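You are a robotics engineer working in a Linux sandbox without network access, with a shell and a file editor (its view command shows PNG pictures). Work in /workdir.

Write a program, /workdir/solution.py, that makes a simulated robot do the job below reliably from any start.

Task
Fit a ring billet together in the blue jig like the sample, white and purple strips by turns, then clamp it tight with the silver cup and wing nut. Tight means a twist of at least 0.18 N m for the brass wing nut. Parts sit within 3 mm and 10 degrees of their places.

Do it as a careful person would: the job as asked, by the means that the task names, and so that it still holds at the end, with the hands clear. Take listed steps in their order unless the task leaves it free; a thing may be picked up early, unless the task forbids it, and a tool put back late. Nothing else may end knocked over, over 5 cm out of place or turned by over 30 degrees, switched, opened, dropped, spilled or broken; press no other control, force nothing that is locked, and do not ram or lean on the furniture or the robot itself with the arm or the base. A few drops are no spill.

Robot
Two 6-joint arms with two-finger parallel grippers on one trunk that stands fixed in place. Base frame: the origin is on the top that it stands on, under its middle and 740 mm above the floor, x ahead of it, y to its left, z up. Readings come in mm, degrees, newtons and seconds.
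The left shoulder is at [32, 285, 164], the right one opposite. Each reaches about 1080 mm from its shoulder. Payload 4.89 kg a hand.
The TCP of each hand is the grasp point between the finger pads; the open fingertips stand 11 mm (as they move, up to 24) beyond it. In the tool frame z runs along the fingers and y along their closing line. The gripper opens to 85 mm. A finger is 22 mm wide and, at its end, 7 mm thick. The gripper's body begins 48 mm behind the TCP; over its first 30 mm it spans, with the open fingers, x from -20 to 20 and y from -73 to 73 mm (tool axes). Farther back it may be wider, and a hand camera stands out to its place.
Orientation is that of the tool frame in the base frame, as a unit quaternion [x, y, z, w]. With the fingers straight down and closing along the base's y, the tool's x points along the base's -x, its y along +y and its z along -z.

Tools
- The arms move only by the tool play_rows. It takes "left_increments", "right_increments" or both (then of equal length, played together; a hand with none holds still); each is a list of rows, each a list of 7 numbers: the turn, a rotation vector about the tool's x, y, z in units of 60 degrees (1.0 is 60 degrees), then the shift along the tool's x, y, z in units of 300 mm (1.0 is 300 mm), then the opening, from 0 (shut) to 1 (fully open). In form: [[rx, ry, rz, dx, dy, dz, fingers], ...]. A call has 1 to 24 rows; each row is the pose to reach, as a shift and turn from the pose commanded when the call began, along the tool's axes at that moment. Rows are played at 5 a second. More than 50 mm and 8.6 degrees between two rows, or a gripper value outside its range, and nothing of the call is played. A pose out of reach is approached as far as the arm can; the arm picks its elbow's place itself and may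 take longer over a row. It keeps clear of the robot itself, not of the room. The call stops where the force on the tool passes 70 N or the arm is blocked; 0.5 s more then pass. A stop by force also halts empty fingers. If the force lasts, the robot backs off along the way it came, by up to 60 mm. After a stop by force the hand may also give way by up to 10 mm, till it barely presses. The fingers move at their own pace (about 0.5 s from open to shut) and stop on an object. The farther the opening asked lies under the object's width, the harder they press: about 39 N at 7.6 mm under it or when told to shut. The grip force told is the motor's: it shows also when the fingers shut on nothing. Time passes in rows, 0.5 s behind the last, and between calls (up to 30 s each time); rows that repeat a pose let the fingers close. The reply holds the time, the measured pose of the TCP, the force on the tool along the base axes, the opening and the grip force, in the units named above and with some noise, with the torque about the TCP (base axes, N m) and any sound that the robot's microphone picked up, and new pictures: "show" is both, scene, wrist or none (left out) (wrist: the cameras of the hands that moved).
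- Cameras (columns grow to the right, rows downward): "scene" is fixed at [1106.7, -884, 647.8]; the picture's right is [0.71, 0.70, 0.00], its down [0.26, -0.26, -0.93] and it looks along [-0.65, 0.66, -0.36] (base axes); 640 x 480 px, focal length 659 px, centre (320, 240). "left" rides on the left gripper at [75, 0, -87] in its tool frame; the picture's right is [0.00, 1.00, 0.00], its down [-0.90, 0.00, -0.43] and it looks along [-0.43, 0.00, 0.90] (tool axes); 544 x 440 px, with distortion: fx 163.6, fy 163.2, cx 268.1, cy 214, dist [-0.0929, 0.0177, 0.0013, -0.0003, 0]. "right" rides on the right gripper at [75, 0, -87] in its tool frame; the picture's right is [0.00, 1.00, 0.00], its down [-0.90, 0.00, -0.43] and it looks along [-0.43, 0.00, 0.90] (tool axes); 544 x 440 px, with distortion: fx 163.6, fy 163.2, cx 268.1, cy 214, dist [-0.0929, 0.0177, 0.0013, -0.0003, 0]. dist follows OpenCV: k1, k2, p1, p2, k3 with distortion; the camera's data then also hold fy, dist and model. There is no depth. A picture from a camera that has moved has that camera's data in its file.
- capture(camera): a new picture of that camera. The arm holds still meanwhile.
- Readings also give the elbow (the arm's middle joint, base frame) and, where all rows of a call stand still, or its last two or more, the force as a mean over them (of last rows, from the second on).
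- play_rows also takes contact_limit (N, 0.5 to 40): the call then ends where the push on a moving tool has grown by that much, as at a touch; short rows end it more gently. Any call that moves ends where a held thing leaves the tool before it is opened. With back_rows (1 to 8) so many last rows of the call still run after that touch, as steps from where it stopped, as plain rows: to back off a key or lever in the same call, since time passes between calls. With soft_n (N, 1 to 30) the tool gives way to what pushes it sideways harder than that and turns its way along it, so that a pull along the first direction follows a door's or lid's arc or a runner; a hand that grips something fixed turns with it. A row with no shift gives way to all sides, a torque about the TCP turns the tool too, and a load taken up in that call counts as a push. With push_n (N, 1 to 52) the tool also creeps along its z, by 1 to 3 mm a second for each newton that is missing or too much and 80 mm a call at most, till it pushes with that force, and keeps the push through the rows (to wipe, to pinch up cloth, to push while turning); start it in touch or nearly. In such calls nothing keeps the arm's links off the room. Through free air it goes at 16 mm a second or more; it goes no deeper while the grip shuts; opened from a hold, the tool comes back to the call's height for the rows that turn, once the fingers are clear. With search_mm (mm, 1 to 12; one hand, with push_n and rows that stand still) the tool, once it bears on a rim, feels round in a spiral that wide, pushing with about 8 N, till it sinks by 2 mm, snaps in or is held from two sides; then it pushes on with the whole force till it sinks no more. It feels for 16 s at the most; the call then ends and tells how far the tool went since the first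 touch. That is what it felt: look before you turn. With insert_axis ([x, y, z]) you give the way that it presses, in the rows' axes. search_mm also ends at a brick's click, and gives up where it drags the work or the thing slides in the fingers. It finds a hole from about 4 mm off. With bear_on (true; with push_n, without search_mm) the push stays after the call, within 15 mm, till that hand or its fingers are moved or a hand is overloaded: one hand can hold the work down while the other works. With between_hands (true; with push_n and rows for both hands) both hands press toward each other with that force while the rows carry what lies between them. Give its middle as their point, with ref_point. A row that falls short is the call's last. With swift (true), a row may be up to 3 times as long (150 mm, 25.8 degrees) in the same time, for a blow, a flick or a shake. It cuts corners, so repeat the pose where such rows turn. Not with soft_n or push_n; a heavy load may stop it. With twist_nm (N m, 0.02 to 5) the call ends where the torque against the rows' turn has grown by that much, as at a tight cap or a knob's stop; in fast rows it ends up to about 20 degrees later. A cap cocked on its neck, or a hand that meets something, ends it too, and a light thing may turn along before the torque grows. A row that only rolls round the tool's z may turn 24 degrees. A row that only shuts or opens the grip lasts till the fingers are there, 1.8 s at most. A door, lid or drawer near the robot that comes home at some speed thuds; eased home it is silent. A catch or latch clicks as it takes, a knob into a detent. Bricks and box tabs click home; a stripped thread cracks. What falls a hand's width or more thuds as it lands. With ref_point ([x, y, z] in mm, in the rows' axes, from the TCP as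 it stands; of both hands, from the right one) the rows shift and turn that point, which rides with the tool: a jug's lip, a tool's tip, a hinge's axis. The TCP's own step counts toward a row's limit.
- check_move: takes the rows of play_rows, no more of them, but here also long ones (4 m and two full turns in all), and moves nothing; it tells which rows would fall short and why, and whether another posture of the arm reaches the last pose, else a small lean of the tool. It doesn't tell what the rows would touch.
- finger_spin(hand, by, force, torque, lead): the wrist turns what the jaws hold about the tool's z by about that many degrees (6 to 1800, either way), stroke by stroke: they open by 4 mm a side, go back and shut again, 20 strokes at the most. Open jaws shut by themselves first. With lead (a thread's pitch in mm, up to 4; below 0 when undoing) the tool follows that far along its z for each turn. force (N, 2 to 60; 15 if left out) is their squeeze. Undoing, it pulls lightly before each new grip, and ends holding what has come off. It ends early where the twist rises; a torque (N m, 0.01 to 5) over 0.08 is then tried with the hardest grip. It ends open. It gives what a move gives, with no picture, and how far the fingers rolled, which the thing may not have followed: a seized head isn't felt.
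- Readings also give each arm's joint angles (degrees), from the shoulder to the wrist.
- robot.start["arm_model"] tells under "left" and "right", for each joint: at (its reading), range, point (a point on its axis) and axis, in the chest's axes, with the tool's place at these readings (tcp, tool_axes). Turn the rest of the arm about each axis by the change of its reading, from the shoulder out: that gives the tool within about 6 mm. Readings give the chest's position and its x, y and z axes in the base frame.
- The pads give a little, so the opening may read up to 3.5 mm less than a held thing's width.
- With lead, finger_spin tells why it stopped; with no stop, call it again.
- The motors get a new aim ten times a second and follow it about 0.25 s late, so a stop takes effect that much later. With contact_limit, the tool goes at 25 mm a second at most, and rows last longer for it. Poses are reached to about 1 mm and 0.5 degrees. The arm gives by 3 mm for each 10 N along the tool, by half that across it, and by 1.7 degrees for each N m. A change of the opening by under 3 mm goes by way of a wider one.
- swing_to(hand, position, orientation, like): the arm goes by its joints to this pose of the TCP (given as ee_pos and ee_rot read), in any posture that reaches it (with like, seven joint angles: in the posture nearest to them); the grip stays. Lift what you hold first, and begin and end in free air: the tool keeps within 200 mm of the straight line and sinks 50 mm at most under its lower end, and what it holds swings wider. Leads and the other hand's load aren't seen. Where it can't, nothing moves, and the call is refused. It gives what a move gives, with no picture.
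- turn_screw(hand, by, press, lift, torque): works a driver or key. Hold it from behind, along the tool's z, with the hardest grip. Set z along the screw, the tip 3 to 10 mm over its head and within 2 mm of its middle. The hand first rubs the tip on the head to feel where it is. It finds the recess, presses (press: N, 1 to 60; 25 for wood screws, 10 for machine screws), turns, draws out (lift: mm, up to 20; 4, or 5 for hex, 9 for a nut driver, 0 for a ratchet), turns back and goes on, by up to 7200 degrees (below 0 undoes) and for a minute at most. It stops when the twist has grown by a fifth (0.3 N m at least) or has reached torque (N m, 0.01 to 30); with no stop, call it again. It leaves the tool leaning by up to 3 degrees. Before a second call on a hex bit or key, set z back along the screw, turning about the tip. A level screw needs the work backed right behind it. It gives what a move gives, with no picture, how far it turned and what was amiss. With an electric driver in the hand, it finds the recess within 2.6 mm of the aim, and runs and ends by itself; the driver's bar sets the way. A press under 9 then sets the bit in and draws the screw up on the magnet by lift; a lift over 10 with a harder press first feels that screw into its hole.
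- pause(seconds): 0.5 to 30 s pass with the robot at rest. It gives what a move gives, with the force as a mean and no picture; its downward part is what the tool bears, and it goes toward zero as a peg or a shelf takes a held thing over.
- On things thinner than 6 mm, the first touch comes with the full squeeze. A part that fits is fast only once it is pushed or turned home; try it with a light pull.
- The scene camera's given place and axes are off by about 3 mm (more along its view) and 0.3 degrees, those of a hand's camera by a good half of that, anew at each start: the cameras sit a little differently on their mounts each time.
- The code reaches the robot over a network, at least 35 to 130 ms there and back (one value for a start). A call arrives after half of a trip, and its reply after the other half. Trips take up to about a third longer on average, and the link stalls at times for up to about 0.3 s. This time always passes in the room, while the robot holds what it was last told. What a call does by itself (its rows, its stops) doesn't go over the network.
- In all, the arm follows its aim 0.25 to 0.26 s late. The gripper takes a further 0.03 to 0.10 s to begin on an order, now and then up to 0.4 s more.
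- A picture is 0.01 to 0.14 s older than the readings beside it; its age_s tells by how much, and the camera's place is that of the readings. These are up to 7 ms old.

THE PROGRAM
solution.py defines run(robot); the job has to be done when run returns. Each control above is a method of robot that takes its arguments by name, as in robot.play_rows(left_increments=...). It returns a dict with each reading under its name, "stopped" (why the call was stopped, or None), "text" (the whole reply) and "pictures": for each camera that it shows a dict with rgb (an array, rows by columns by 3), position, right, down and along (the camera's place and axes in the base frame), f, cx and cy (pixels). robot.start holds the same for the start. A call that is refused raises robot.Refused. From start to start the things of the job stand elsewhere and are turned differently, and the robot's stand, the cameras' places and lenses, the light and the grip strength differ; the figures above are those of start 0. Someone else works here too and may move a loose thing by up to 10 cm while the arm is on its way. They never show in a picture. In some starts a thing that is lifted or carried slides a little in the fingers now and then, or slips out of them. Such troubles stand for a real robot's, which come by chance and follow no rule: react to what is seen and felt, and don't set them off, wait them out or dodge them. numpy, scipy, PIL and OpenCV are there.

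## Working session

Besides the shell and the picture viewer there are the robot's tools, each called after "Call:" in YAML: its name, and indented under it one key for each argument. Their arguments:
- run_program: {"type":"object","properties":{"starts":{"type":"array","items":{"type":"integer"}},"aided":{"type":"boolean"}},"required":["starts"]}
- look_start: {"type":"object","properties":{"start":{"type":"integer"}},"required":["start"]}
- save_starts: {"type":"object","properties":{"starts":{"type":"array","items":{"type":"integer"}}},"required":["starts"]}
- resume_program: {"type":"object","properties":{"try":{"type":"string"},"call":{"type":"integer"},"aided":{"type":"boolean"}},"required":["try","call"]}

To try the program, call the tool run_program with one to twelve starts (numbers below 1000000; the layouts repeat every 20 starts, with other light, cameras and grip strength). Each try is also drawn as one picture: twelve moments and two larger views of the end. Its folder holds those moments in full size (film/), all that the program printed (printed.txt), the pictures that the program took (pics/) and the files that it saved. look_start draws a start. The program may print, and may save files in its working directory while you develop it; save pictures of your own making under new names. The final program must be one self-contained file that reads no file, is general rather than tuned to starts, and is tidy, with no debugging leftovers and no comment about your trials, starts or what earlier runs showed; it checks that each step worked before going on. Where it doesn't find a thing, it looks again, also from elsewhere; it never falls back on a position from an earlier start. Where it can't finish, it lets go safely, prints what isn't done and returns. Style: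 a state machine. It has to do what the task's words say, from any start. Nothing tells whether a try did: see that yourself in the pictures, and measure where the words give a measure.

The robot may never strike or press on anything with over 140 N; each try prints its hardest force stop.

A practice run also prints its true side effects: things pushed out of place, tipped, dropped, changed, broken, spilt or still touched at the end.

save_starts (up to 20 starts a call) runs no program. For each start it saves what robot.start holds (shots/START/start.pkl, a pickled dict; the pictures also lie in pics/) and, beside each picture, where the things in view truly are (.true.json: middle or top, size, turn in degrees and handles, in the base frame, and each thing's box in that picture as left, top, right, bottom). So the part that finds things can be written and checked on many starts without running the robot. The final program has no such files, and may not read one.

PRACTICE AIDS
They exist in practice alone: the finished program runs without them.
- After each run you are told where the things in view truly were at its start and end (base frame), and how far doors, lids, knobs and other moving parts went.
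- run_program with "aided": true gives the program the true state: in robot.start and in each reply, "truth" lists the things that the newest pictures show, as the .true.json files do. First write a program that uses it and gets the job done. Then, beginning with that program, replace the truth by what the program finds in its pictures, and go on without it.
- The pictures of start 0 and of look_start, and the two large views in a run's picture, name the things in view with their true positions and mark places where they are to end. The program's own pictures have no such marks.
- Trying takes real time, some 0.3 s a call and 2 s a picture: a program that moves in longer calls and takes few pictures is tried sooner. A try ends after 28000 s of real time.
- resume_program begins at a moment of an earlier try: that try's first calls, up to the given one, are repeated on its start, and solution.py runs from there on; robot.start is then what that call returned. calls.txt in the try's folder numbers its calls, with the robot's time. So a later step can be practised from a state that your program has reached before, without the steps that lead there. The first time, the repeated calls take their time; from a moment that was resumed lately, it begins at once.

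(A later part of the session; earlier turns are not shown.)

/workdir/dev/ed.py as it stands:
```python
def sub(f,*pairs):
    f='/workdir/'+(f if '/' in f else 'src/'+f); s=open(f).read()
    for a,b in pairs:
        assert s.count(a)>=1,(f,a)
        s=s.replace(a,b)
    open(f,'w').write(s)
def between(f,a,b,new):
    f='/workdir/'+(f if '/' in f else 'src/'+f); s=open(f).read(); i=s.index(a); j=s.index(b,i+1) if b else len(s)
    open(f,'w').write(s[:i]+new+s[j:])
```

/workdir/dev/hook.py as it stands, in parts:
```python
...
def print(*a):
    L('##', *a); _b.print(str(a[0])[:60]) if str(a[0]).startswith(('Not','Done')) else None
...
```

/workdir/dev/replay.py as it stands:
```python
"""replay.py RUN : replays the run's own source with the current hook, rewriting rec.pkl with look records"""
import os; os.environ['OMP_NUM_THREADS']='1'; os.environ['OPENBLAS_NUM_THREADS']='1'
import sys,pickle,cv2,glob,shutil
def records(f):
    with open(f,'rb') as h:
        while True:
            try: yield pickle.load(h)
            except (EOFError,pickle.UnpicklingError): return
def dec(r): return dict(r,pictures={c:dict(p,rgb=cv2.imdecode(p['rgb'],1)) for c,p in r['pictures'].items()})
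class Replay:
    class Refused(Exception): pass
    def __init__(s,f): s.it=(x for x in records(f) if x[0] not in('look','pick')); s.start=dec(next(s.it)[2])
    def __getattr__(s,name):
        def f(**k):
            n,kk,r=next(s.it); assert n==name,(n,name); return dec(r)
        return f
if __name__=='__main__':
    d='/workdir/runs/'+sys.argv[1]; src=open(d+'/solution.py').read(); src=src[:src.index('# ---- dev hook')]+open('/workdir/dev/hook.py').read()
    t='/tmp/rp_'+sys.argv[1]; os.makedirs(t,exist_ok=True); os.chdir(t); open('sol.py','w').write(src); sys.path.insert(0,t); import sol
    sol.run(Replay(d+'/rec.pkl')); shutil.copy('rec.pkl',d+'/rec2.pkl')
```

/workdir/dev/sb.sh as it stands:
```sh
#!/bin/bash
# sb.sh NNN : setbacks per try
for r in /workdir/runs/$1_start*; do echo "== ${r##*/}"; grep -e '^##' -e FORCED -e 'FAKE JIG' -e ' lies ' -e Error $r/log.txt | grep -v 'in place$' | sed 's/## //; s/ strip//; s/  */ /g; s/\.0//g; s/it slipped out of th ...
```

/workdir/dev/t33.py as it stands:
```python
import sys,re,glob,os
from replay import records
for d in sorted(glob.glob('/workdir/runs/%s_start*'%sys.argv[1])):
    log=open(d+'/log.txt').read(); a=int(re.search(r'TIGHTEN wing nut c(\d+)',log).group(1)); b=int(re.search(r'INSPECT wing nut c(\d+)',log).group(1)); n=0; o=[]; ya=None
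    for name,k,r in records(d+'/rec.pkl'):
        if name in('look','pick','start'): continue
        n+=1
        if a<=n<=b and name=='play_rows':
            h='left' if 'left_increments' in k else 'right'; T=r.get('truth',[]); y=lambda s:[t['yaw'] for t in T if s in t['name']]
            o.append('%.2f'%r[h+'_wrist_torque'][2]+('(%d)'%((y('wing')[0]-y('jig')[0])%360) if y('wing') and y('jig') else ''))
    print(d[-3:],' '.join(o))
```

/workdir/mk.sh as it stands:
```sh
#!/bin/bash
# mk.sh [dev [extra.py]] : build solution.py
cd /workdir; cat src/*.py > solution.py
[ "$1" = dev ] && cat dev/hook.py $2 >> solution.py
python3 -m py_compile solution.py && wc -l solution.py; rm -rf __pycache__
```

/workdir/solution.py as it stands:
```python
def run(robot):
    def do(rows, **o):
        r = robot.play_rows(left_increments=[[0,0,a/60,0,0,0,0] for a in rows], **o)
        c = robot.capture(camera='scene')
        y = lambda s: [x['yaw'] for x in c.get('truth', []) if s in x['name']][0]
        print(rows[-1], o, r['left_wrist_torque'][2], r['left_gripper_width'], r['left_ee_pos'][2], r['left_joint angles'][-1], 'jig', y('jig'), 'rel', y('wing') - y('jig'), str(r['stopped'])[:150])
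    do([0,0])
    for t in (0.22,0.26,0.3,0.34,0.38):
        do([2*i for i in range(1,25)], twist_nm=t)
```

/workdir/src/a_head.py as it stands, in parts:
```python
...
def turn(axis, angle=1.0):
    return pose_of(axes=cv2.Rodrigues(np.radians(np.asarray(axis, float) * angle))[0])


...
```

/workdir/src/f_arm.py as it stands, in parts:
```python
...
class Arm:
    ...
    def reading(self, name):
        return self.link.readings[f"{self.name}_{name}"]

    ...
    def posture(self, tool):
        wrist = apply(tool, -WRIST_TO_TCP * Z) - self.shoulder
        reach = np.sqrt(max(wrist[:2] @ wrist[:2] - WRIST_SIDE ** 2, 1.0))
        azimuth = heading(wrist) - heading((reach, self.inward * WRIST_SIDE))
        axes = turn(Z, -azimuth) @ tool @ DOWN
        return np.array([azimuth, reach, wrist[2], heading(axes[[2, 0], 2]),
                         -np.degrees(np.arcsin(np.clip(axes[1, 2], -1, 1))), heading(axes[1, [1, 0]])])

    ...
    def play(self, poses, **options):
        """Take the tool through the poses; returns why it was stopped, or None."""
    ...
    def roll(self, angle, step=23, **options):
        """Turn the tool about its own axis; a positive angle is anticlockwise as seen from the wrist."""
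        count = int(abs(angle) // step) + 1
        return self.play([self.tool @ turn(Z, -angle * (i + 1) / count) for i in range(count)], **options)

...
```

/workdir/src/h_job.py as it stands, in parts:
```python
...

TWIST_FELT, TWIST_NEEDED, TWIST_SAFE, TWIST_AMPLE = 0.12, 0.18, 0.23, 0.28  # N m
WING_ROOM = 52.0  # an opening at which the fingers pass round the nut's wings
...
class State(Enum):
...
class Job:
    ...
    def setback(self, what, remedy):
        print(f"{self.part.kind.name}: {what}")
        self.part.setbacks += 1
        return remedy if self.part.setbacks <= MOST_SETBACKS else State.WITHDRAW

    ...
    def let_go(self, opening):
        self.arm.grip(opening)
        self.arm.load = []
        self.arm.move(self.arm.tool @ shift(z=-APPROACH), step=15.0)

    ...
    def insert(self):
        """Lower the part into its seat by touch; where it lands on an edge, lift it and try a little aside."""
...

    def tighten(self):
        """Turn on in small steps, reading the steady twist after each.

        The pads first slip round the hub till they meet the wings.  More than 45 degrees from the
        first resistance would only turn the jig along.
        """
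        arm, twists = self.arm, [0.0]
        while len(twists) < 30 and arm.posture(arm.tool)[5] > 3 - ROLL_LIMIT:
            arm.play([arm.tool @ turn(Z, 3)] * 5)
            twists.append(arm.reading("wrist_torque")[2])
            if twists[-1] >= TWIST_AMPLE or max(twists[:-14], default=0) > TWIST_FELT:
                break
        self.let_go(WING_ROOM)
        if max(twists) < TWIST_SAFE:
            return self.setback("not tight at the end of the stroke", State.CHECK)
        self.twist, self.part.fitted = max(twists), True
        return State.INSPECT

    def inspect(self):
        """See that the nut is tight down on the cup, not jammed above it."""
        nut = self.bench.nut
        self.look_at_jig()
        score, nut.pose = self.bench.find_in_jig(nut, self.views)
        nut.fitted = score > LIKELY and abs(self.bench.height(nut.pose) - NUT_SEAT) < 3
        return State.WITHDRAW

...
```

```bash
cd /workdir && cat > /tmp/e.py <<'E'
import sys; sys.path.insert(0,'/workdir/dev')
from ed import *
sub('h_job.py', ("TWIST_FELT, TWIST_NEEDED, TWIST_SAFE, TWIST_AMPLE = 0.12, 0.18, 0.23, 0.28  # N m", "TWIST_NEEDED, TWIST_SAFE, TWIST_AMPLE = 0.18, 0.21, 0.28  # N m"))
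between('h_job.py', "    def tighten(self):", "    def inspect(self):", '''    def tighten(self):
        """Turn on slowly till the twist ends the turn, then in small steps till a steady reading confirms it.

        The pads may first slip round the hub till they meet the wings.  Much more twist would only turn the jig.
        """
        arm, twists = self.arm, [0.0]
        arm.roll(-np.clip(arm.posture(arm.tool)[5] + ROLL_LIMIT, 1, 50), 2.2, twist_nm=TWIST_AMPLE)
        while twists[-1] < TWIST_SAFE and len(twists) < 14 and arm.posture(arm.tool)[5] > 3 - ROLL_LIMIT:
            arm.play([arm.tool @ turn(Z, 3)] * 5)
            twists.append(arm.reading("wrist_torque")[2])
        self.let_go(WING_ROOM)
        if twists[-1] < TWIST_SAFE:
            return self.setback("not tight at the end of the stroke", State.CHECK)
        self.twist, self.part.fitted = twists[-1], True
        return State.INSPECT

''')
E
python3 /tmp/e.py; ./mk.sh; awk 'length>120' solution.py; ./mk.sh dev
```

```text
1795 solution.py
1875 solution.py
```

Call:
run_program:
  starts: [332,301,323,214,219,218,216,207]
  aided: true

```text
start 332: the program ran to its end; ended at 657 s after 440 calls; force stops 0; side effects: none; picture: runs/031_start332/film.png
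truly, at the start (base frame, mm): blue billet jig middle [282.0, 10.0, 64.0], turned 90.0 degrees; slotted black core middle [433.0, -117.0, 30.0], turned 24.0 degrees; white maple strip middle [304.0, -195.0, 46.0], turned 90.0 degrees; purple purpleheart strip middle [304.0, -150.0, 46.0], turned 90.0 degrees; white maple strip middle [250.0, -150.0, 46.0], turned 90.0 degrees; purple purpleheart strip middle [304.0, -105.0, 46.0], turned 90.0 degrees; white maple strip middle [250.0, -105.0, 46.0], turned 90.0 degrees; purple purpleheart strip middle [250.0, -195.0, 46.0], turned 90.0 degrees; silver clamp cup middle [333.0, 163.0, 17.0], turned -53.0 degrees; brass wing nut middle [248.0, 336.0, 10.0], turned 60.0 degrees; glued sample billet middle [232.0, 210.0, 46.0], turned 90.0 degrees; ring billet board middle [282.0, 10.0, 16.0], turned 90.0 degrees
truly, at the end (base frame, mm): blue billet jig middle [281.0, 10.0, 64.0], turned 89.0 degrees; slotted black core middle [280.0, 10.0, 55.0], turned 42.0 degrees; white maple strip middle [283.0, -5.0, 62.0], turned 102.0 degrees; purple purpleheart strip middle [294.0, 5.0, 62.0], turned 164.0 degrees; white maple strip middle [291.0, 20.0, 62.0], turned 43.0 degrees; silver clamp cup middle [280.0, 10.0, 98.0], turned -83.0 degrees; brass wing nut middle [281.0, 10.0, 116.0], turned 79.0 degrees
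Done: billet clamped with 0.26 N m

start 301: the program ran to its end; ended at 605 s after 412 calls; force stops 0; side effects: none; picture: runs/031_start301/film.png
truly, at the start (base frame, mm): blue billet jig middle [282.0, 60.0, 64.0], turned 90.0 degrees; slotted black core middle [420.0, 235.0, 30.0], turned -111.0 degrees; white maple strip middle [304.0, -145.0, 46.0], turned 90.0 degrees; purple purpleheart strip middle [304.0, -100.0, 46.0], turned 90.0 degrees; white maple strip middle [250.0, -100.0, 46.0], turned 90.0 degrees; purple purpleheart strip middle [304.0, -55.0, 46.0], turned 90.0 degrees; white maple strip middle [250.0, -55.0, 46.0], turned 90.0 degrees; purple purpleheart strip middle [250.0, -145.0, 46.0], turned 90.0 degrees; silver clamp cup middle [452.0, 133.0, 8.0], turned -89.0 degrees; brass wing nut middle [352.0, 274.0, 19.0], turned -41.0 degrees; glued sample billet middle [232.0, 260.0, 46.0], turned 90.0 degrees; ring billet board middle [282.0, 60.0, 16.0], turned 90.0 degrees
truly, at the end (base frame, mm): blue billet jig middle [281.0, 61.0, 64.0], turned 89.0 degrees; slotted black core middle [281.0, 61.0, 55.0], turned -146.0 degrees; white maple strip middle [282.0, 47.0, 62.0], turned 94.0 degrees; purple purpleheart strip middle [294.0, 55.0, 62.0], turned 153.0 degrees; silver clamp cup middle [281.0, 61.0, 98.0], turned -106.0 degrees; brass wing nut middle [281.0, 61.0, 116.0], turned 105.0 degrees
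Done: billet clamped with 0.23 N m

start 323: the program ran to its end; ended at 570 s after 390 calls; force stops 0; side effects: none; picture: runs/031_start323/film.png
truly, at the start (base frame, mm): blue billet jig middle [282.0, 110.0, 64.0], turned 90.0 degrees; slotted black core middle [407.0, 54.0, 30.0], turned -109.0 degrees; white maple strip middle [304.0, -95.0, 46.0], turned 90.0 degrees; purple purpleheart strip middle [304.0, -50.0, 46.0], turned 90.0 degrees; white maple strip middle [250.0, -50.0, 46.0], turned 90.0 degrees; purple purpleheart strip middle [304.0, -5.0, 46.0], turned 90.0 degrees; white maple strip middle [250.0, -5.0, 46.0], turned 90.0 degrees; purple purpleheart strip middle [250.0, -95.0, 46.0], turned 90.0 degrees; silver clamp cup middle [420.0, 141.0, 8.0], turned 126.0 degrees; brass wing nut middle [357.0, 361.0, 12.0], turned -80.0 degrees; glued sample billet middle [232.0, 310.0, 46.0], turned 90.0 degrees; ring billet board middle [282.0, 110.0, 16.0], turned 90.0 degrees
truly, at the end (base frame, mm): blue billet jig middle [282.0, 111.0, 64.0], turned 90.0 degrees; slotted black core middle [282.0, 111.0, 55.0], turned -105.0 degrees; purple purpleheart strip middle [279.0, 97.0, 62.0], turned 74.0 degrees; purple purpleheart strip middle [296.0, 114.0, 62.0], turned 103.0 degrees; white maple strip middle [292.0, 100.0, 62.0], turned 43.0 degrees; silver clamp cup middle [283.0, 110.0, 98.0], turned 108.0 degrees; brass wing nut middle [282.0, 111.0, 116.0], turned 105.0 degrees
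Done: billet clamped with 0.24 N m

start 214: the program ran to its end; ended at 590 s after 385 calls; force stops 0; side effects: none; picture: runs/031_start214/film.png
truly, at the start (base frame, mm): blue billet jig middle [353.0, 50.0, 64.0], turned -163.0 degrees; slotted black core middle [203.0, -15.0, 30.0], turned -115.0 degrees; white maple strip middle [354.0, -145.0, 46.0], turned 90.0 degrees; purple purpleheart strip middle [354.0, -100.0, 46.0], turned 90.0 degrees; white maple strip middle [300.0, -100.0, 46.0], turned 90.0 degrees; purple purpleheart strip middle [354.0, -55.0, 46.0], turned 90.0 degrees; white maple strip middle [300.0, -55.0, 46.0], turned 90.0 degrees; purple purpleheart strip middle [300.0, -145.0, 46.0], turned 90.0 degrees; silver clamp cup middle [491.0, 35.0, 8.0], turned 89.0 degrees; brass wing nut middle [426.0, 321.0, 8.0], turned -19.0 degrees; glued sample billet middle [282.0, 260.0, 46.0], turned 90.0 degrees
truly, at the end (base frame, mm): blue billet jig middle [353.0, 50.0, 64.0], turned -164.0 degrees; slotted black core middle [353.0, 51.0, 55.0], turned -91.0 degrees; purple purpleheart strip middle [352.0, 36.0, 62.0], turned 87.0 degrees; purple purpleheart strip middle [365.0, 58.0, 62.0], turned 120.0 degrees; white maple strip middle [365.0, 43.0, 62.0], turned 61.0 degrees; silver clamp cup middle [353.0, 50.0, 98.0], turned 75.0 degrees; brass wing nut middle [353.0, 50.0, 116.0], turned -89.0 degrees
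Done: billet clamped with 0.28 N m

start 219: the program ran to its end; ended at 633 s after 418 calls; force stops 0; side effects: none; picture: runs/031_start219/film.png
truly, at the start (base frame, mm): blue billet jig middle [250.0, 21.0, 64.0], turned -179.0 degrees; slotted black core middle [169.0, -124.0, 30.0], turned -42.0 degrees; white maple strip middle [304.0, -195.0, 46.0], turned 90.0 degrees; purple purpleheart strip middle [304.0, -150.0, 46.0], turned 90.0 degrees; white maple strip middle [250.0, -150.0, 46.0], turned 90.0 degrees; purple purpleheart strip middle [304.0, -105.0, 46.0], turned 90.0 degrees; white maple strip middle [250.0, -105.0, 46.0], turned 90.0 degrees; purple purpleheart strip middle [250.0, -195.0, 46.0], turned 90.0 degrees; silver clamp cup middle [361.0, 149.0, 17.0], turned 126.0 degrees; brass wing nut middle [339.0, 270.0, 9.0], turned -14.0 degrees
truly, at the end (base frame, mm): blue billet jig middle [250.0, 21.0, 64.0], turned 180.0 degrees; slotted black core middle [250.0, 20.0, 55.0], turned -36.0 degrees; white maple strip middle [264.0, 27.0, 62.0], turned 115.0 degrees; purple purpleheart strip middle [262.0, 12.0, 62.0], turned 145.0 degrees; white maple strip middle [249.0, 6.0, 62.0], turned 85.0 degrees; silver clamp cup middle [251.0, 21.0, 98.0], turned 96.0 degrees; brass wing nut middle [250.0, 21.0, 116.0], turned 71.0 degrees
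Done: billet clamped with 0.23 N m

start 218: the program ran to its end; ended at 550 s after 385 calls; force stops 0; side effects: none; picture: runs/031_start218/film.png
truly, at the start (base frame, mm): blue billet jig middle [348.0, -8.0, 64.0], turned 37.0 degrees; slotted black core middle [211.0, 54.0, 30.0], turned -173.0 degrees; white maple strip middle [354.0, -195.0, 46.0], turned 90.0 degrees; purple purpleheart strip middle [354.0, -150.0, 46.0], turned 90.0 degrees; white maple strip middle [300.0, -150.0, 46.0], turned 90.0 degrees; purple purpleheart strip middle [354.0, -105.0, 46.0], turned 90.0 degrees; white maple strip middle [300.0, -105.0, 46.0], turned 90.0 degrees; purple purpleheart strip middle [300.0, -195.0, 46.0], turned 90.0 degrees; silver clamp cup middle [384.0, 128.0, 17.0], turned -119.0 degrees; brass wing nut middle [460.0, 109.0, 10.0], turned -151.0 degrees; glued sample billet middle [282.0, 210.0, 46.0], turned 90.0 degrees; ring billet board middle [332.0, 10.0, 16.0], turned 90.0 degrees
truly, at the end (base frame, mm): blue billet jig middle [349.0, -9.0, 64.0], turned 35.0 degrees; slotted black core middle [349.0, -9.0, 55.0], turned -167.0 degrees; purple purpleheart strip middle [363.0, -5.0, 62.0], turned 104.0 degrees; purple purpleheart strip middle [344.0, -23.0, 62.0], turned 73.0 degrees; white maple strip middle [359.0, -19.0, 62.0], turned 133.0 degrees; silver clamp cup middle [348.0, -8.0, 98.0], turned -136.0 degrees; brass wing nut middle [349.0, -9.0, 116.0], turned -100.0 degrees
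Done: billet clamped with 0.24 N m

start 216: the program ran to its end; ended at 664 s after 445 calls; force stops 0; side effects: none; picture: runs/031_start216/film.png
truly, at the start (base frame, mm): blue billet jig middle [269.0, -69.0, 64.0], turned -102.0 degrees; slotted black core middle [419.0, -93.0, 18.0], turned -94.0 degrees; white maple strip middle [304.0, -245.0, 46.0], turned 90.0 degrees; purple purpleheart strip middle [304.0, -200.0, 46.0], turned 90.0 degrees; white maple strip middle [250.0, -200.0, 46.0], turned 90.0 degrees; purple purpleheart strip middle [304.0, -155.0, 46.0], turned 90.0 degrees; white maple strip middle [250.0, -155.0, 46.0], turned 90.0 degrees; purple purpleheart strip middle [250.0, -245.0, 46.0], turned 90.0 degrees; silver clamp cup middle [365.0, 88.0, 17.0], turned -113.0 degrees; brass wing nut middle [295.0, 193.0, 19.0], turned 112.0 degrees; ring billet board middle [282.0, -40.0, 16.0], turned 90.0 degrees; glued sample billet middle [232.0, 160.0, 46.0], turned 90.0 degrees
truly, at the end (base frame, mm): blue billet jig middle [269.0, -69.0, 64.0], turned -102.0 degrees; slotted black core middle [269.0, -69.0, 55.0], turned -140.0 degrees; white maple strip middle [280.0, -60.0, 62.0], turned 130.0 degrees; purple purpleheart strip middle [283.0, -74.0, 62.0], turned 71.0 degrees; white maple strip middle [272.0, -84.0, 62.0], turned 101.0 degrees; silver clamp cup middle [269.0, -69.0, 98.0], turned -136.0 degrees; brass wing nut middle [269.0, -69.0, 116.0], turned 69.0 degrees
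Done: billet clamped with 0.23 N m

start 207: the program ran to its end; ended at 571 s after 393 calls; force stops 0; side effects: none; picture: runs/031_start207/film.png
truly, at the start (base frame, mm): blue billet jig middle [332.0, 10.0, 64.0], turned 90.0 degrees; slotted black core middle [475.0, 134.0, 30.0], turned -175.0 degrees; white maple strip middle [354.0, -195.0, 46.0], turned 90.0 degrees; purple purpleheart strip middle [354.0, -150.0, 46.0], turned 90.0 degrees; white maple strip middle [300.0, -150.0, 46.0], turned 90.0 degrees; purple purpleheart strip middle [354.0, -105.0, 46.0], turned 90.0 degrees; white maple strip middle [300.0, -105.0, 46.0], turned 90.0 degrees; purple purpleheart strip middle [300.0, -195.0, 46.0], turned 90.0 degrees; silver clamp cup middle [359.0, 123.0, 17.0], turned -83.0 degrees; brass wing nut middle [384.0, 241.0, 19.0], turned 71.0 degrees; glued sample billet middle [282.0, 210.0, 46.0], turned 90.0 degrees; ring billet board middle [332.0, 10.0, 16.0], turned 90.0 degrees
truly, at the end (base frame, mm): blue billet jig middle [332.0, 10.0, 64.0], turned 90.0 degrees; slotted black core middle [332.0, 10.0, 55.0], turned 167.0 degrees; purple purpleheart strip middle [336.0, -3.0, 62.0], turned 107.0 degrees; white maple strip middle [346.0, 7.0, 62.0], turned 166.0 degrees; silver clamp cup middle [331.0, 10.0, 98.0], turned -100.0 degrees; brass wing nut middle [332.0, 10.0, 116.0], turned 95.0 degrees
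Done: billet clamped with 0.25 N m
```

```bash
cd /workdir && python3 dev/t33.py 031; bash dev/sb.sh 031; grep -h -A1 "^TIGHTEN" runs/031*/log.txt | grep twist | cut -c1-150
```

```text
207 -0.03(14) 0.05(8) 0.25(5) 0.03(5) 0.02(5)
214 0.06(85) 0.15(76) 0.28(73) 0.00(75) 0.01(75)
216 -0.04(180) 0.03(171) 0.23(170) -0.02(171) 0.01(171)
218 -0.04(234) 0.10(229) 0.13(228) 0.19(227) 0.24(225) 0.02(225) 0.01(225)
219 -0.04(266) 0.04(256) 0.20(254) 0.23(251) 0.01(251) -0.01(251)
301 -0.02(24) 0.05(18) 0.23(16) 0.00(16) 0.03(16)
323 -0.02(26) 0.07(16) 0.24(13) 0.01(15) -0.01(15)
332 0.01(0) 0.07(355) 0.18(353) 0.26(350) 0.05(350) -0.01(350)
== 031_start207
Done: billet clamped with 0.25 N m;
== 031_start214
purple: it stands proud;wing nut: put down for a better grasp;Done: billet clamped with 0.28 N m;
== 031_start216
cup: slipped;wing nut: put down for a better grasp;Done: billet clamped with 0.23 N m;
== 031_start218
Done: billet clamped with 0.24 N m;
== 031_start219
wing nut: the grasp missed;Done: billet clamped with 0.23 N m;
== 031_start301
cup: slipped;Done: billet clamped with 0.23 N m;
== 031_start323
Done: billet clamped with 0.24 N m;
== 031_start332
wing nut: put down for a better grasp;Done: billet clamped with 0.26 N m;
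     c384 l [331.8, 9.9, 133.7] F [-0.6, 0.2, 0.2] Tz 0.05 w 16.3 {'twist_nm': 0.28} STOP ['stopped in row 16 (left hand): the torque grew by the amou
     c376 l [352.7, 50.0, 134.1] F [-0.4, -0.2, 0.9] Tz 0.15 w 16.3 {'twist_nm': 0.28} STOP ['stopped in row 18 (left hand): the torque grew by the am
     c436 l [269.2, -68.9, 134.1] F [0.1, 1.3, 0.1] Tz 0.03 w 16.7 {'twist_nm': 0.28} STOP ['stopped in row 6 (left hand): the torque grew by the amou
     c374 l [347.4, -8.8, 133.1] F [-5.1, 0.7, 1.5] Tz 0.1 w 16.5 {'twist_nm': 0.28}  []
     c408 l [250.1, 21.1, 133.2] F [0.9, -0.3, 0.6] Tz 0.04 w 16.6 {'twist_nm': 0.28} STOP ['stopped in row 14 (left hand): the torque grew by the amo
     c403 l [281.6, 60.4, 133.6] F [0.6, -0.2, 0.0] Tz 0.05 w 16.7 {'twist_nm': 0.28} STOP ['stopped in row 4 (left hand): the torque grew by the amou
     c381 l [281.8, 110.7, 134.8] F [0.0, -0.5, 0.1] Tz 0.07 w 16.4 {'twist_nm': 0.28} STOP ['stopped in row 17 (left hand): the torque grew by the am
     c430 l [281.1, 10.4, 134.3] F [-0.3, -0.6, -0.2] Tz 0.07 w 16.6 {'twist_nm': 0.28} STOP ['stopped in row 4 (left hand): the torque grew by the am
```

```bash
cd /workdir && grep -E "^(TIGHTEN|INSPECT)" runs/031_start218/log.txt runs/031_start323/log.txt; cat > solution.py <<'E'
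def run(robot):
    def do(rows, **o):
        r = robot.play_rows(left_increments=[[0,0,a/60,0,0,0,0] for a in rows], **o)
        c = robot.capture(camera='scene')
        y = lambda s: [x['yaw'] for x in c.get('truth', []) if s in x['name']][0]
        print(rows[-1], o, r['left_wrist_torque'][2], r['left_gripper_width'], r['left_joint angles'][-1], 'jig', y('jig'), 'rel', y('wing') - y('jig'), str(r['stopped'])[:18])
    do([0]); do([0,0])
    for t in (0.12,0.15,0.18,0.21,0.24,0.27,0.3):
        do([1*i for i in range(1,25)], twist_nm=t)
E
```

```text
runs/031_start218/log.txt:TIGHTEN wing nut c373 t=527 real=551 cpu=70
runs/031_start218/log.txt:INSPECT wing nut c379 t=542 real=575 cpu=70
runs/031_start323/log.txt:TIGHTEN wing nut c380 t=553 real=559 cpu=67
runs/031_start323/log.txt:INSPECT wing nut c384 t=563 real=573 cpu=67
```

Call:
resume_program:
  try: "031_start218"
  call: 378
  aided: true

```text
start 218: the program ran to its end; ended at 551 s after 18 calls; force stops 0; side effects: rb nut is still touched; picture: runs/032_start218/film.png
truly, at the start (base frame, mm): blue billet jig middle [348.0, -8.0, 64.0], turned 37.0 degrees; slotted black core middle [211.0, 54.0, 30.0], turned -173.0 degrees; white maple strip middle [354.0, -195.0, 46.0], turned 90.0 degrees; purple purpleheart strip middle [354.0, -150.0, 46.0], turned 90.0 degrees; white maple strip middle [300.0, -150.0, 46.0], turned 90.0 degrees; purple purpleheart strip middle [354.0, -105.0, 46.0], turned 90.0 degrees; white maple strip middle [300.0, -105.0, 46.0], turned 90.0 degrees; purple purpleheart strip middle [300.0, -195.0, 46.0], turned 90.0 degrees; silver clamp cup middle [384.0, 128.0, 17.0], turned -119.0 degrees; brass wing nut middle [460.0, 109.0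, 10.0], turned -151.0 degrees; glued sample billet middle [282.0, 210.0, 46.0], turned 90.0 degrees; ring billet board middle [332.0, 10.0, 16.0], turned 90.0 degrees
truly, at the end (base frame, mm): blue billet jig middle [348.0, -9.0, 64.0], turned 34.0 degrees; slotted black core middle [348.0, -9.0, 55.0], turned -168.0 degrees; white maple strip middle [353.0, 6.0, 62.0], turned 72.0 degrees; purple purpleheart strip middle [362.0, -6.0, 62.0], turned 102.0 degrees; white maple strip middle [334.0, -12.0, 62.0], turned -168.0 degrees; purple purpleheart strip middle [343.0, -22.0, 62.0], turned 72.0 degrees; white maple strip middle [358.0, -19.0, 62.0], turned 132.0 degrees; purple purpleheart strip middle [338.0, 2.0, 62.0], turned 131.0 degrees; silver clamp cup middle [348.0, -8.0, 98.0], turned -138.0 degrees; brass wing nut middle [348.0, -9.0, 116.0], turned -108.0 degrees; ring billet board middle [332.0, 10.0, 16.0], turned 90.0 degrees; glued sample billet middle [282.0, 210.0, 46.0], turned 90.0 degrees
0 {} 0.1 16.4 -88.4 jig 35.0 rel -136.0 None
0 {} 0.05 16.4 -88.4 jig 35.0 rel -136.0 None
24 {'twist_nm': 0.12} 0.13 16.4 -89.6 jig 34.0 rel -136.0 stopped in row 3 (
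24 {'twist_nm': 0.15} 0.04 16.4 -89.9 jig 34.0 rel -136.0 stopped in row 3 (
24 {'twist_nm': 0.18} 0.15 16.4 -90.4 jig 34.0 rel -137.0 stopped in row 3 (
24 {'twist_nm': 0.21} 0.1 16.4 -92.3 jig 34.0 rel -139.0 stopped in row 4 (
24 {'twist_nm': 0.24} 0.13 16.4 -93.2 jig 34.0 rel -139.0 stopped in row 3 (
24 {'twist_nm': 0.27} 0.2 16.4 -94.4 jig 34.0 rel -141.0 stopped in row 3 (
24 {'twist_nm': 0.3} 0.2 16.7 -95.8 jig 34.0 rel -142.0 stopped in row 3 (
```

```bash
cd /workdir && ./mk.sh && cp solution.py /tmp/sol_033.py; for s in 216 301; do grep -B9 -A12 "slipped" runs/031_start$s/log.txt | cut -c1-210; echo; done; grep -B9 -A22 "grasp missed" runs/031_start219/log.txt | cut -c1-210
```

```text
1795 solution.py
    find_in_jig 0.33 h=16.2 [266.7 -54.6  62.2] tilt 0.2 yaw 100.0 | err [-0.3  0.4  0.2] tilt 0 yaw 100.0 (0.9s)
## purple strip: in place
CHOOSE purple strip c222 t=333 real=349 cpu=58
FIND cup c222 t=333 real=349 cpu=58
    locate cup 0.52 [365.2  88.1  16.5] tilt 0.0 yaw 2.2 | err [ 0.2  0.1 -0.5] tilt 0 yaw -113.0 (2.7s)
PICK cup c227 t=339 real=358 cpu=61
    grasp right jig=True w=48/64 at [-0.   0.  24.9] pitch 0 posture [  46.   577.6  111.9    0.     0.  -133.8] (0.5s)
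    locate_near 0.50 d=0.5 [365.4  87.6  16.5] tilt 0.0 yaw 2.3 | err [ 0.4 -0.4 -0.5] tilt 0 yaw -113.0 (0.6s)
     c237 r [365.1, 88.3, 64.4] F [0.8, 0.2, 0.4] Tz 0.03 w 0.0 {} STOP ['stopped in row 4 (right hand): the held thing left the tool; the commanded pose is now the measured one']
## cup: it slipped out of the fingers
SURVEY cup c237 t=354 real=368 cpu=62
    follow_jig True [269.1 -69.    9. ] 0.61 (0.4s)
    find_in_jig 0.08 h=80.9 [269.2 -69.1  97.4] tilt 0.1 yaw 0.2 | err [-103.8 -156.1   82.4] tilt 19 yaw -112.0 (2.8s)
    read_rack [] (3.2s)
    locate cup 0.50 [373.   87.7  15.2] tilt 20.0 yaw 84.2 | err [-0.   0.7  0.2] tilt 19 yaw -112.0 (1.6s)
    locate cup 0.00 [269.7 -69.1 114.2] tilt 20.0 yaw -88.3 | err [-103.3 -156.1   99.2] tilt 19 yaw -112.0 (2.1s)
    locate cup 0.00 [403.4 -90.5   7.5] tilt 0.0 yaw -0.1 | err [  30.4 -177.5   -7.5] tilt 19 yaw -112.0 (0.5s)
CHOOSE cup c261 t=390 real=411 cpu=74
FIND cup c261 t=390 real=411 cpu=74
    locate cup 0.55 [372.6  87.1  15.2] tilt 20.0 yaw 80.2 | err [-0.4  0.1  0.2] tilt 19 yaw -112.0 (2.8s)
PICK cup c266 t=407 real=421 cpu=77
    grasp left jig=True w=48/64 at [-0.9  3.4 24.5] pitch 15 posture [-30.8 469.1 108.6   6.5   1.6  35.4] (0.4s)

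## purple strip: in place
CHOOSE purple strip c227 t=326 real=350 cpu=53
FIND cup c227 t=326 real=350 cpu=53
    locate cup 0.50 [451.2 132.9   7.5] tilt 0.0 yaw -1.5 | err [-0.8 -0.1 -0.5] tilt 0 yaw -89.0 (1.7s)
PICK cup c232 t=333 real=358 cpu=55
    grasp left jig=True w=48/64 at [ 0.  -0.  24.9] pitch 0 posture [-20.4 466.7 102.9  -0.    0.   63.9] (0.5s)
    locate_near 0.44 d=0.7 [451.8 133.2   7.5] tilt 0.0 yaw -1.5 | err [-0.2  0.2 -0.5] tilt 0 yaw -89.0 (0.6s)
AIM cup c241 t=345 real=368 cpu=56
     c242 l [373.3, 90.7, 164.3] F [0.6, -0.6, -1.2] Tz -0.04 w 0.1 {} STOP ['stopped in row 7 (left hand): the held thing left the tool; the commanded pose is now the measured one']
## cup: it slipped out of the fingers
SURVEY cup c242 t=347 real=369 cpu=56
    follow_jig True [282.   60.1   9. ] 0.62 (0.4s)
    find_in_jig 0.08 h=80.1 [282.2  60.   96.6] tilt 0.1 yaw 0.6 | err [-165.8  -79.    88.6] tilt 0 yaw -88.0 (2.7s)
    read_rack [] (3.3s)
    locate cup 0.56 [448.8 139.5   7.5] tilt 0.0 yaw -1.2 | err [ 0.8  0.5 -0.5] tilt 0 yaw -88.0 (0.6s)
    locate cup 0.00 [286.1  61.9 100.2] tilt 20.0 yaw -60.8 | err [-161.9  -77.1   92.2] tilt 0 yaw -88.0 (2.1s)
    locate cup 0.00 [401.5 242.4  23.8] tilt 90.0 yaw 44.1 | err [-46.5 103.4  15.8] tilt 0 yaw -88.0 (0.5s)
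CHOOSE cup c265 t=379 real=407 cpu=66
FIND cup c265 t=379 real=407 cpu=66
    locate cup 0.48 [447.9 139.5   7.5] tilt 0.0 yaw 2.5 | err [-0.1  0.5 -0.5] tilt 0 yaw -88.0 (1.7s)
PICK cup c270 t=394 real=415 cpu=68
    grasp left jig=True w=48/64 at [-0.  -0.  24.9] pitch 0 posture [-19.7 459.8 102.9  -0.    0.   22.3] (0.4s)

## cup: in place
CHOOSE cup c256 t=370 real=384 cpu=65
FIND wing nut c256 t=370 real=384 cpu=65
    locate wing nut 0.38 [339.3 269.7   8. ] tilt 90.0 yaw 167.3 | err [ 0.3 -0.3 -1. ] tilt 90 yaw -14.0 (4.6s)
PICK wing nut c261 t=376 real=397 cpu=69
    grasp none (0.0s)
    grasp left jig=False w=40/56 at [ 4.4 13.6 21.6] pitch 45 posture [ 29.5 291.7  29.5  33.9 -31.6  38. ] (0.7s)
    locate_near 0.36 d=0.2 [339.3 269.8   8. ] tilt 90.0 yaw 166.8 | err [ 0.3 -0.2 -1. ] tilt 90 yaw -14.0 (0.6s)
     c268 l [343.4, 283.0, 24.5] F [-0.5, 2.3, 10.1] Tz 0.02 w 28.1 {}  []
## wing nut: the grasp missed
SURVEY wing nut c270 t=396 real=409 cpu=71
    follow_jig True [250.   20.8   9. ] 0.57 (0.4s)
    read_rack [] (6.1s)
    locate wing nut 0.32 [334.9 259.2  10. ] tilt 0.0 yaw 26.5 | err [-0.1 -0.8 -0. ] tilt 0 yaw 25.0 (2.9s)
    locate wing nut 0.12 [ 82.4 541.1   7.3] tilt 91.2 yaw -162.6 | err [-252.6  281.1   -2.7] tilt 0 yaw 25.0 (0.3s)
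    locate wing nut 0.09 [  68.1 -328.4    6.8] tilt 123.7 yaw -25.0 | err [-266.9 -588.4   -3.2] tilt 0 yaw 25.0 (0.8s)
    locate wing nut 0.09 [  46.7 -340.1    8.7] tilt 128.0 yaw 12.5 | err [-288.3 -600.1   -1.3] tilt 0 yaw 25.0 (0.6s)
    locate wing nut 0.09 [ 91.7 306.8   7.5] tilt 128.0 yaw -119.2 | err [-243.3   46.8   -2.5] tilt 0 yaw 25.0 (0.8s)
CHOOSE wing nut c298 t=435 real=446 cpu=84
FIND wing nut c298 t=435 real=446 cpu=84
    locate wing nut 0.35 [334.6 259.8  10. ] tilt 0.0 yaw 25.4 | err [-0.4 -0.2  0. ] tilt 0 yaw 25.0 (3.9s)
PICK wing nut c304 t=454 real=459 cpu=88
    grasp left jig=True w=16/32 at [ 0.   0.  33.6] pitch 0 posture [ -5.5 288.8 111.6  -0.    0.   30.9] (0.3s)
    locate_near 0.32 d=0.2 [334.8 259.7  10. ] tilt 0.0 yaw 24.8 | err [-0.2 -0.3  0. ] tilt 0 yaw 25.0 (0.6s)
AIM wing nut c315 t=472 real=471 cpu=89
    locate_held 0.32 d=[-0.  -0.  -0.1] [-0.  0.  0.] [250.7  17.9 149.5] tilt 0.2 yaw 90.1 | err [-0.3 -0.1  0.5] tilt 1 yaw 88.0 (0.3s)
INSERT wing nut c318 t=475 real=476 cpu=90
     c322 l [249.7, 20.4, 150.5] F [0.8, 0.8, 0.3] Tz 0.0 w 16.4 {'contact_limit': 5.0} STOP []
     c327 l [250.0, 20.5, 146.6] F [-0.6, -0.1, -0.4] Tz 0.01 w 16.4 {'contact_limit': 5.0} STOP []
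START_NUT wing nut c327 t=485 real=484 cpu=90
     c328 l [250.0, 21.5, 145.8] F [-1.1, 0.1, 3.7] Tz 0.03 w 16.4 {'push_n': 4, 'twist_nm': 0.25}  []
CHECK wing nut c330 t=493 real=494 cpu=90
```

```bash
cd /workdir; cmp solution.py /tmp/sol_033.py && grep -nE "open\(|truth|pickle|print\(" solution.py
```

```text
1404:        print("Not done: " + "; ".join(undone) if undone else f"Done: billet clamped with {self.twist:.2f} N m")
1409:        print(f"{self.part.kind.name}: {what}")
1481:        print(f"{part.kind.name}: in place")
```

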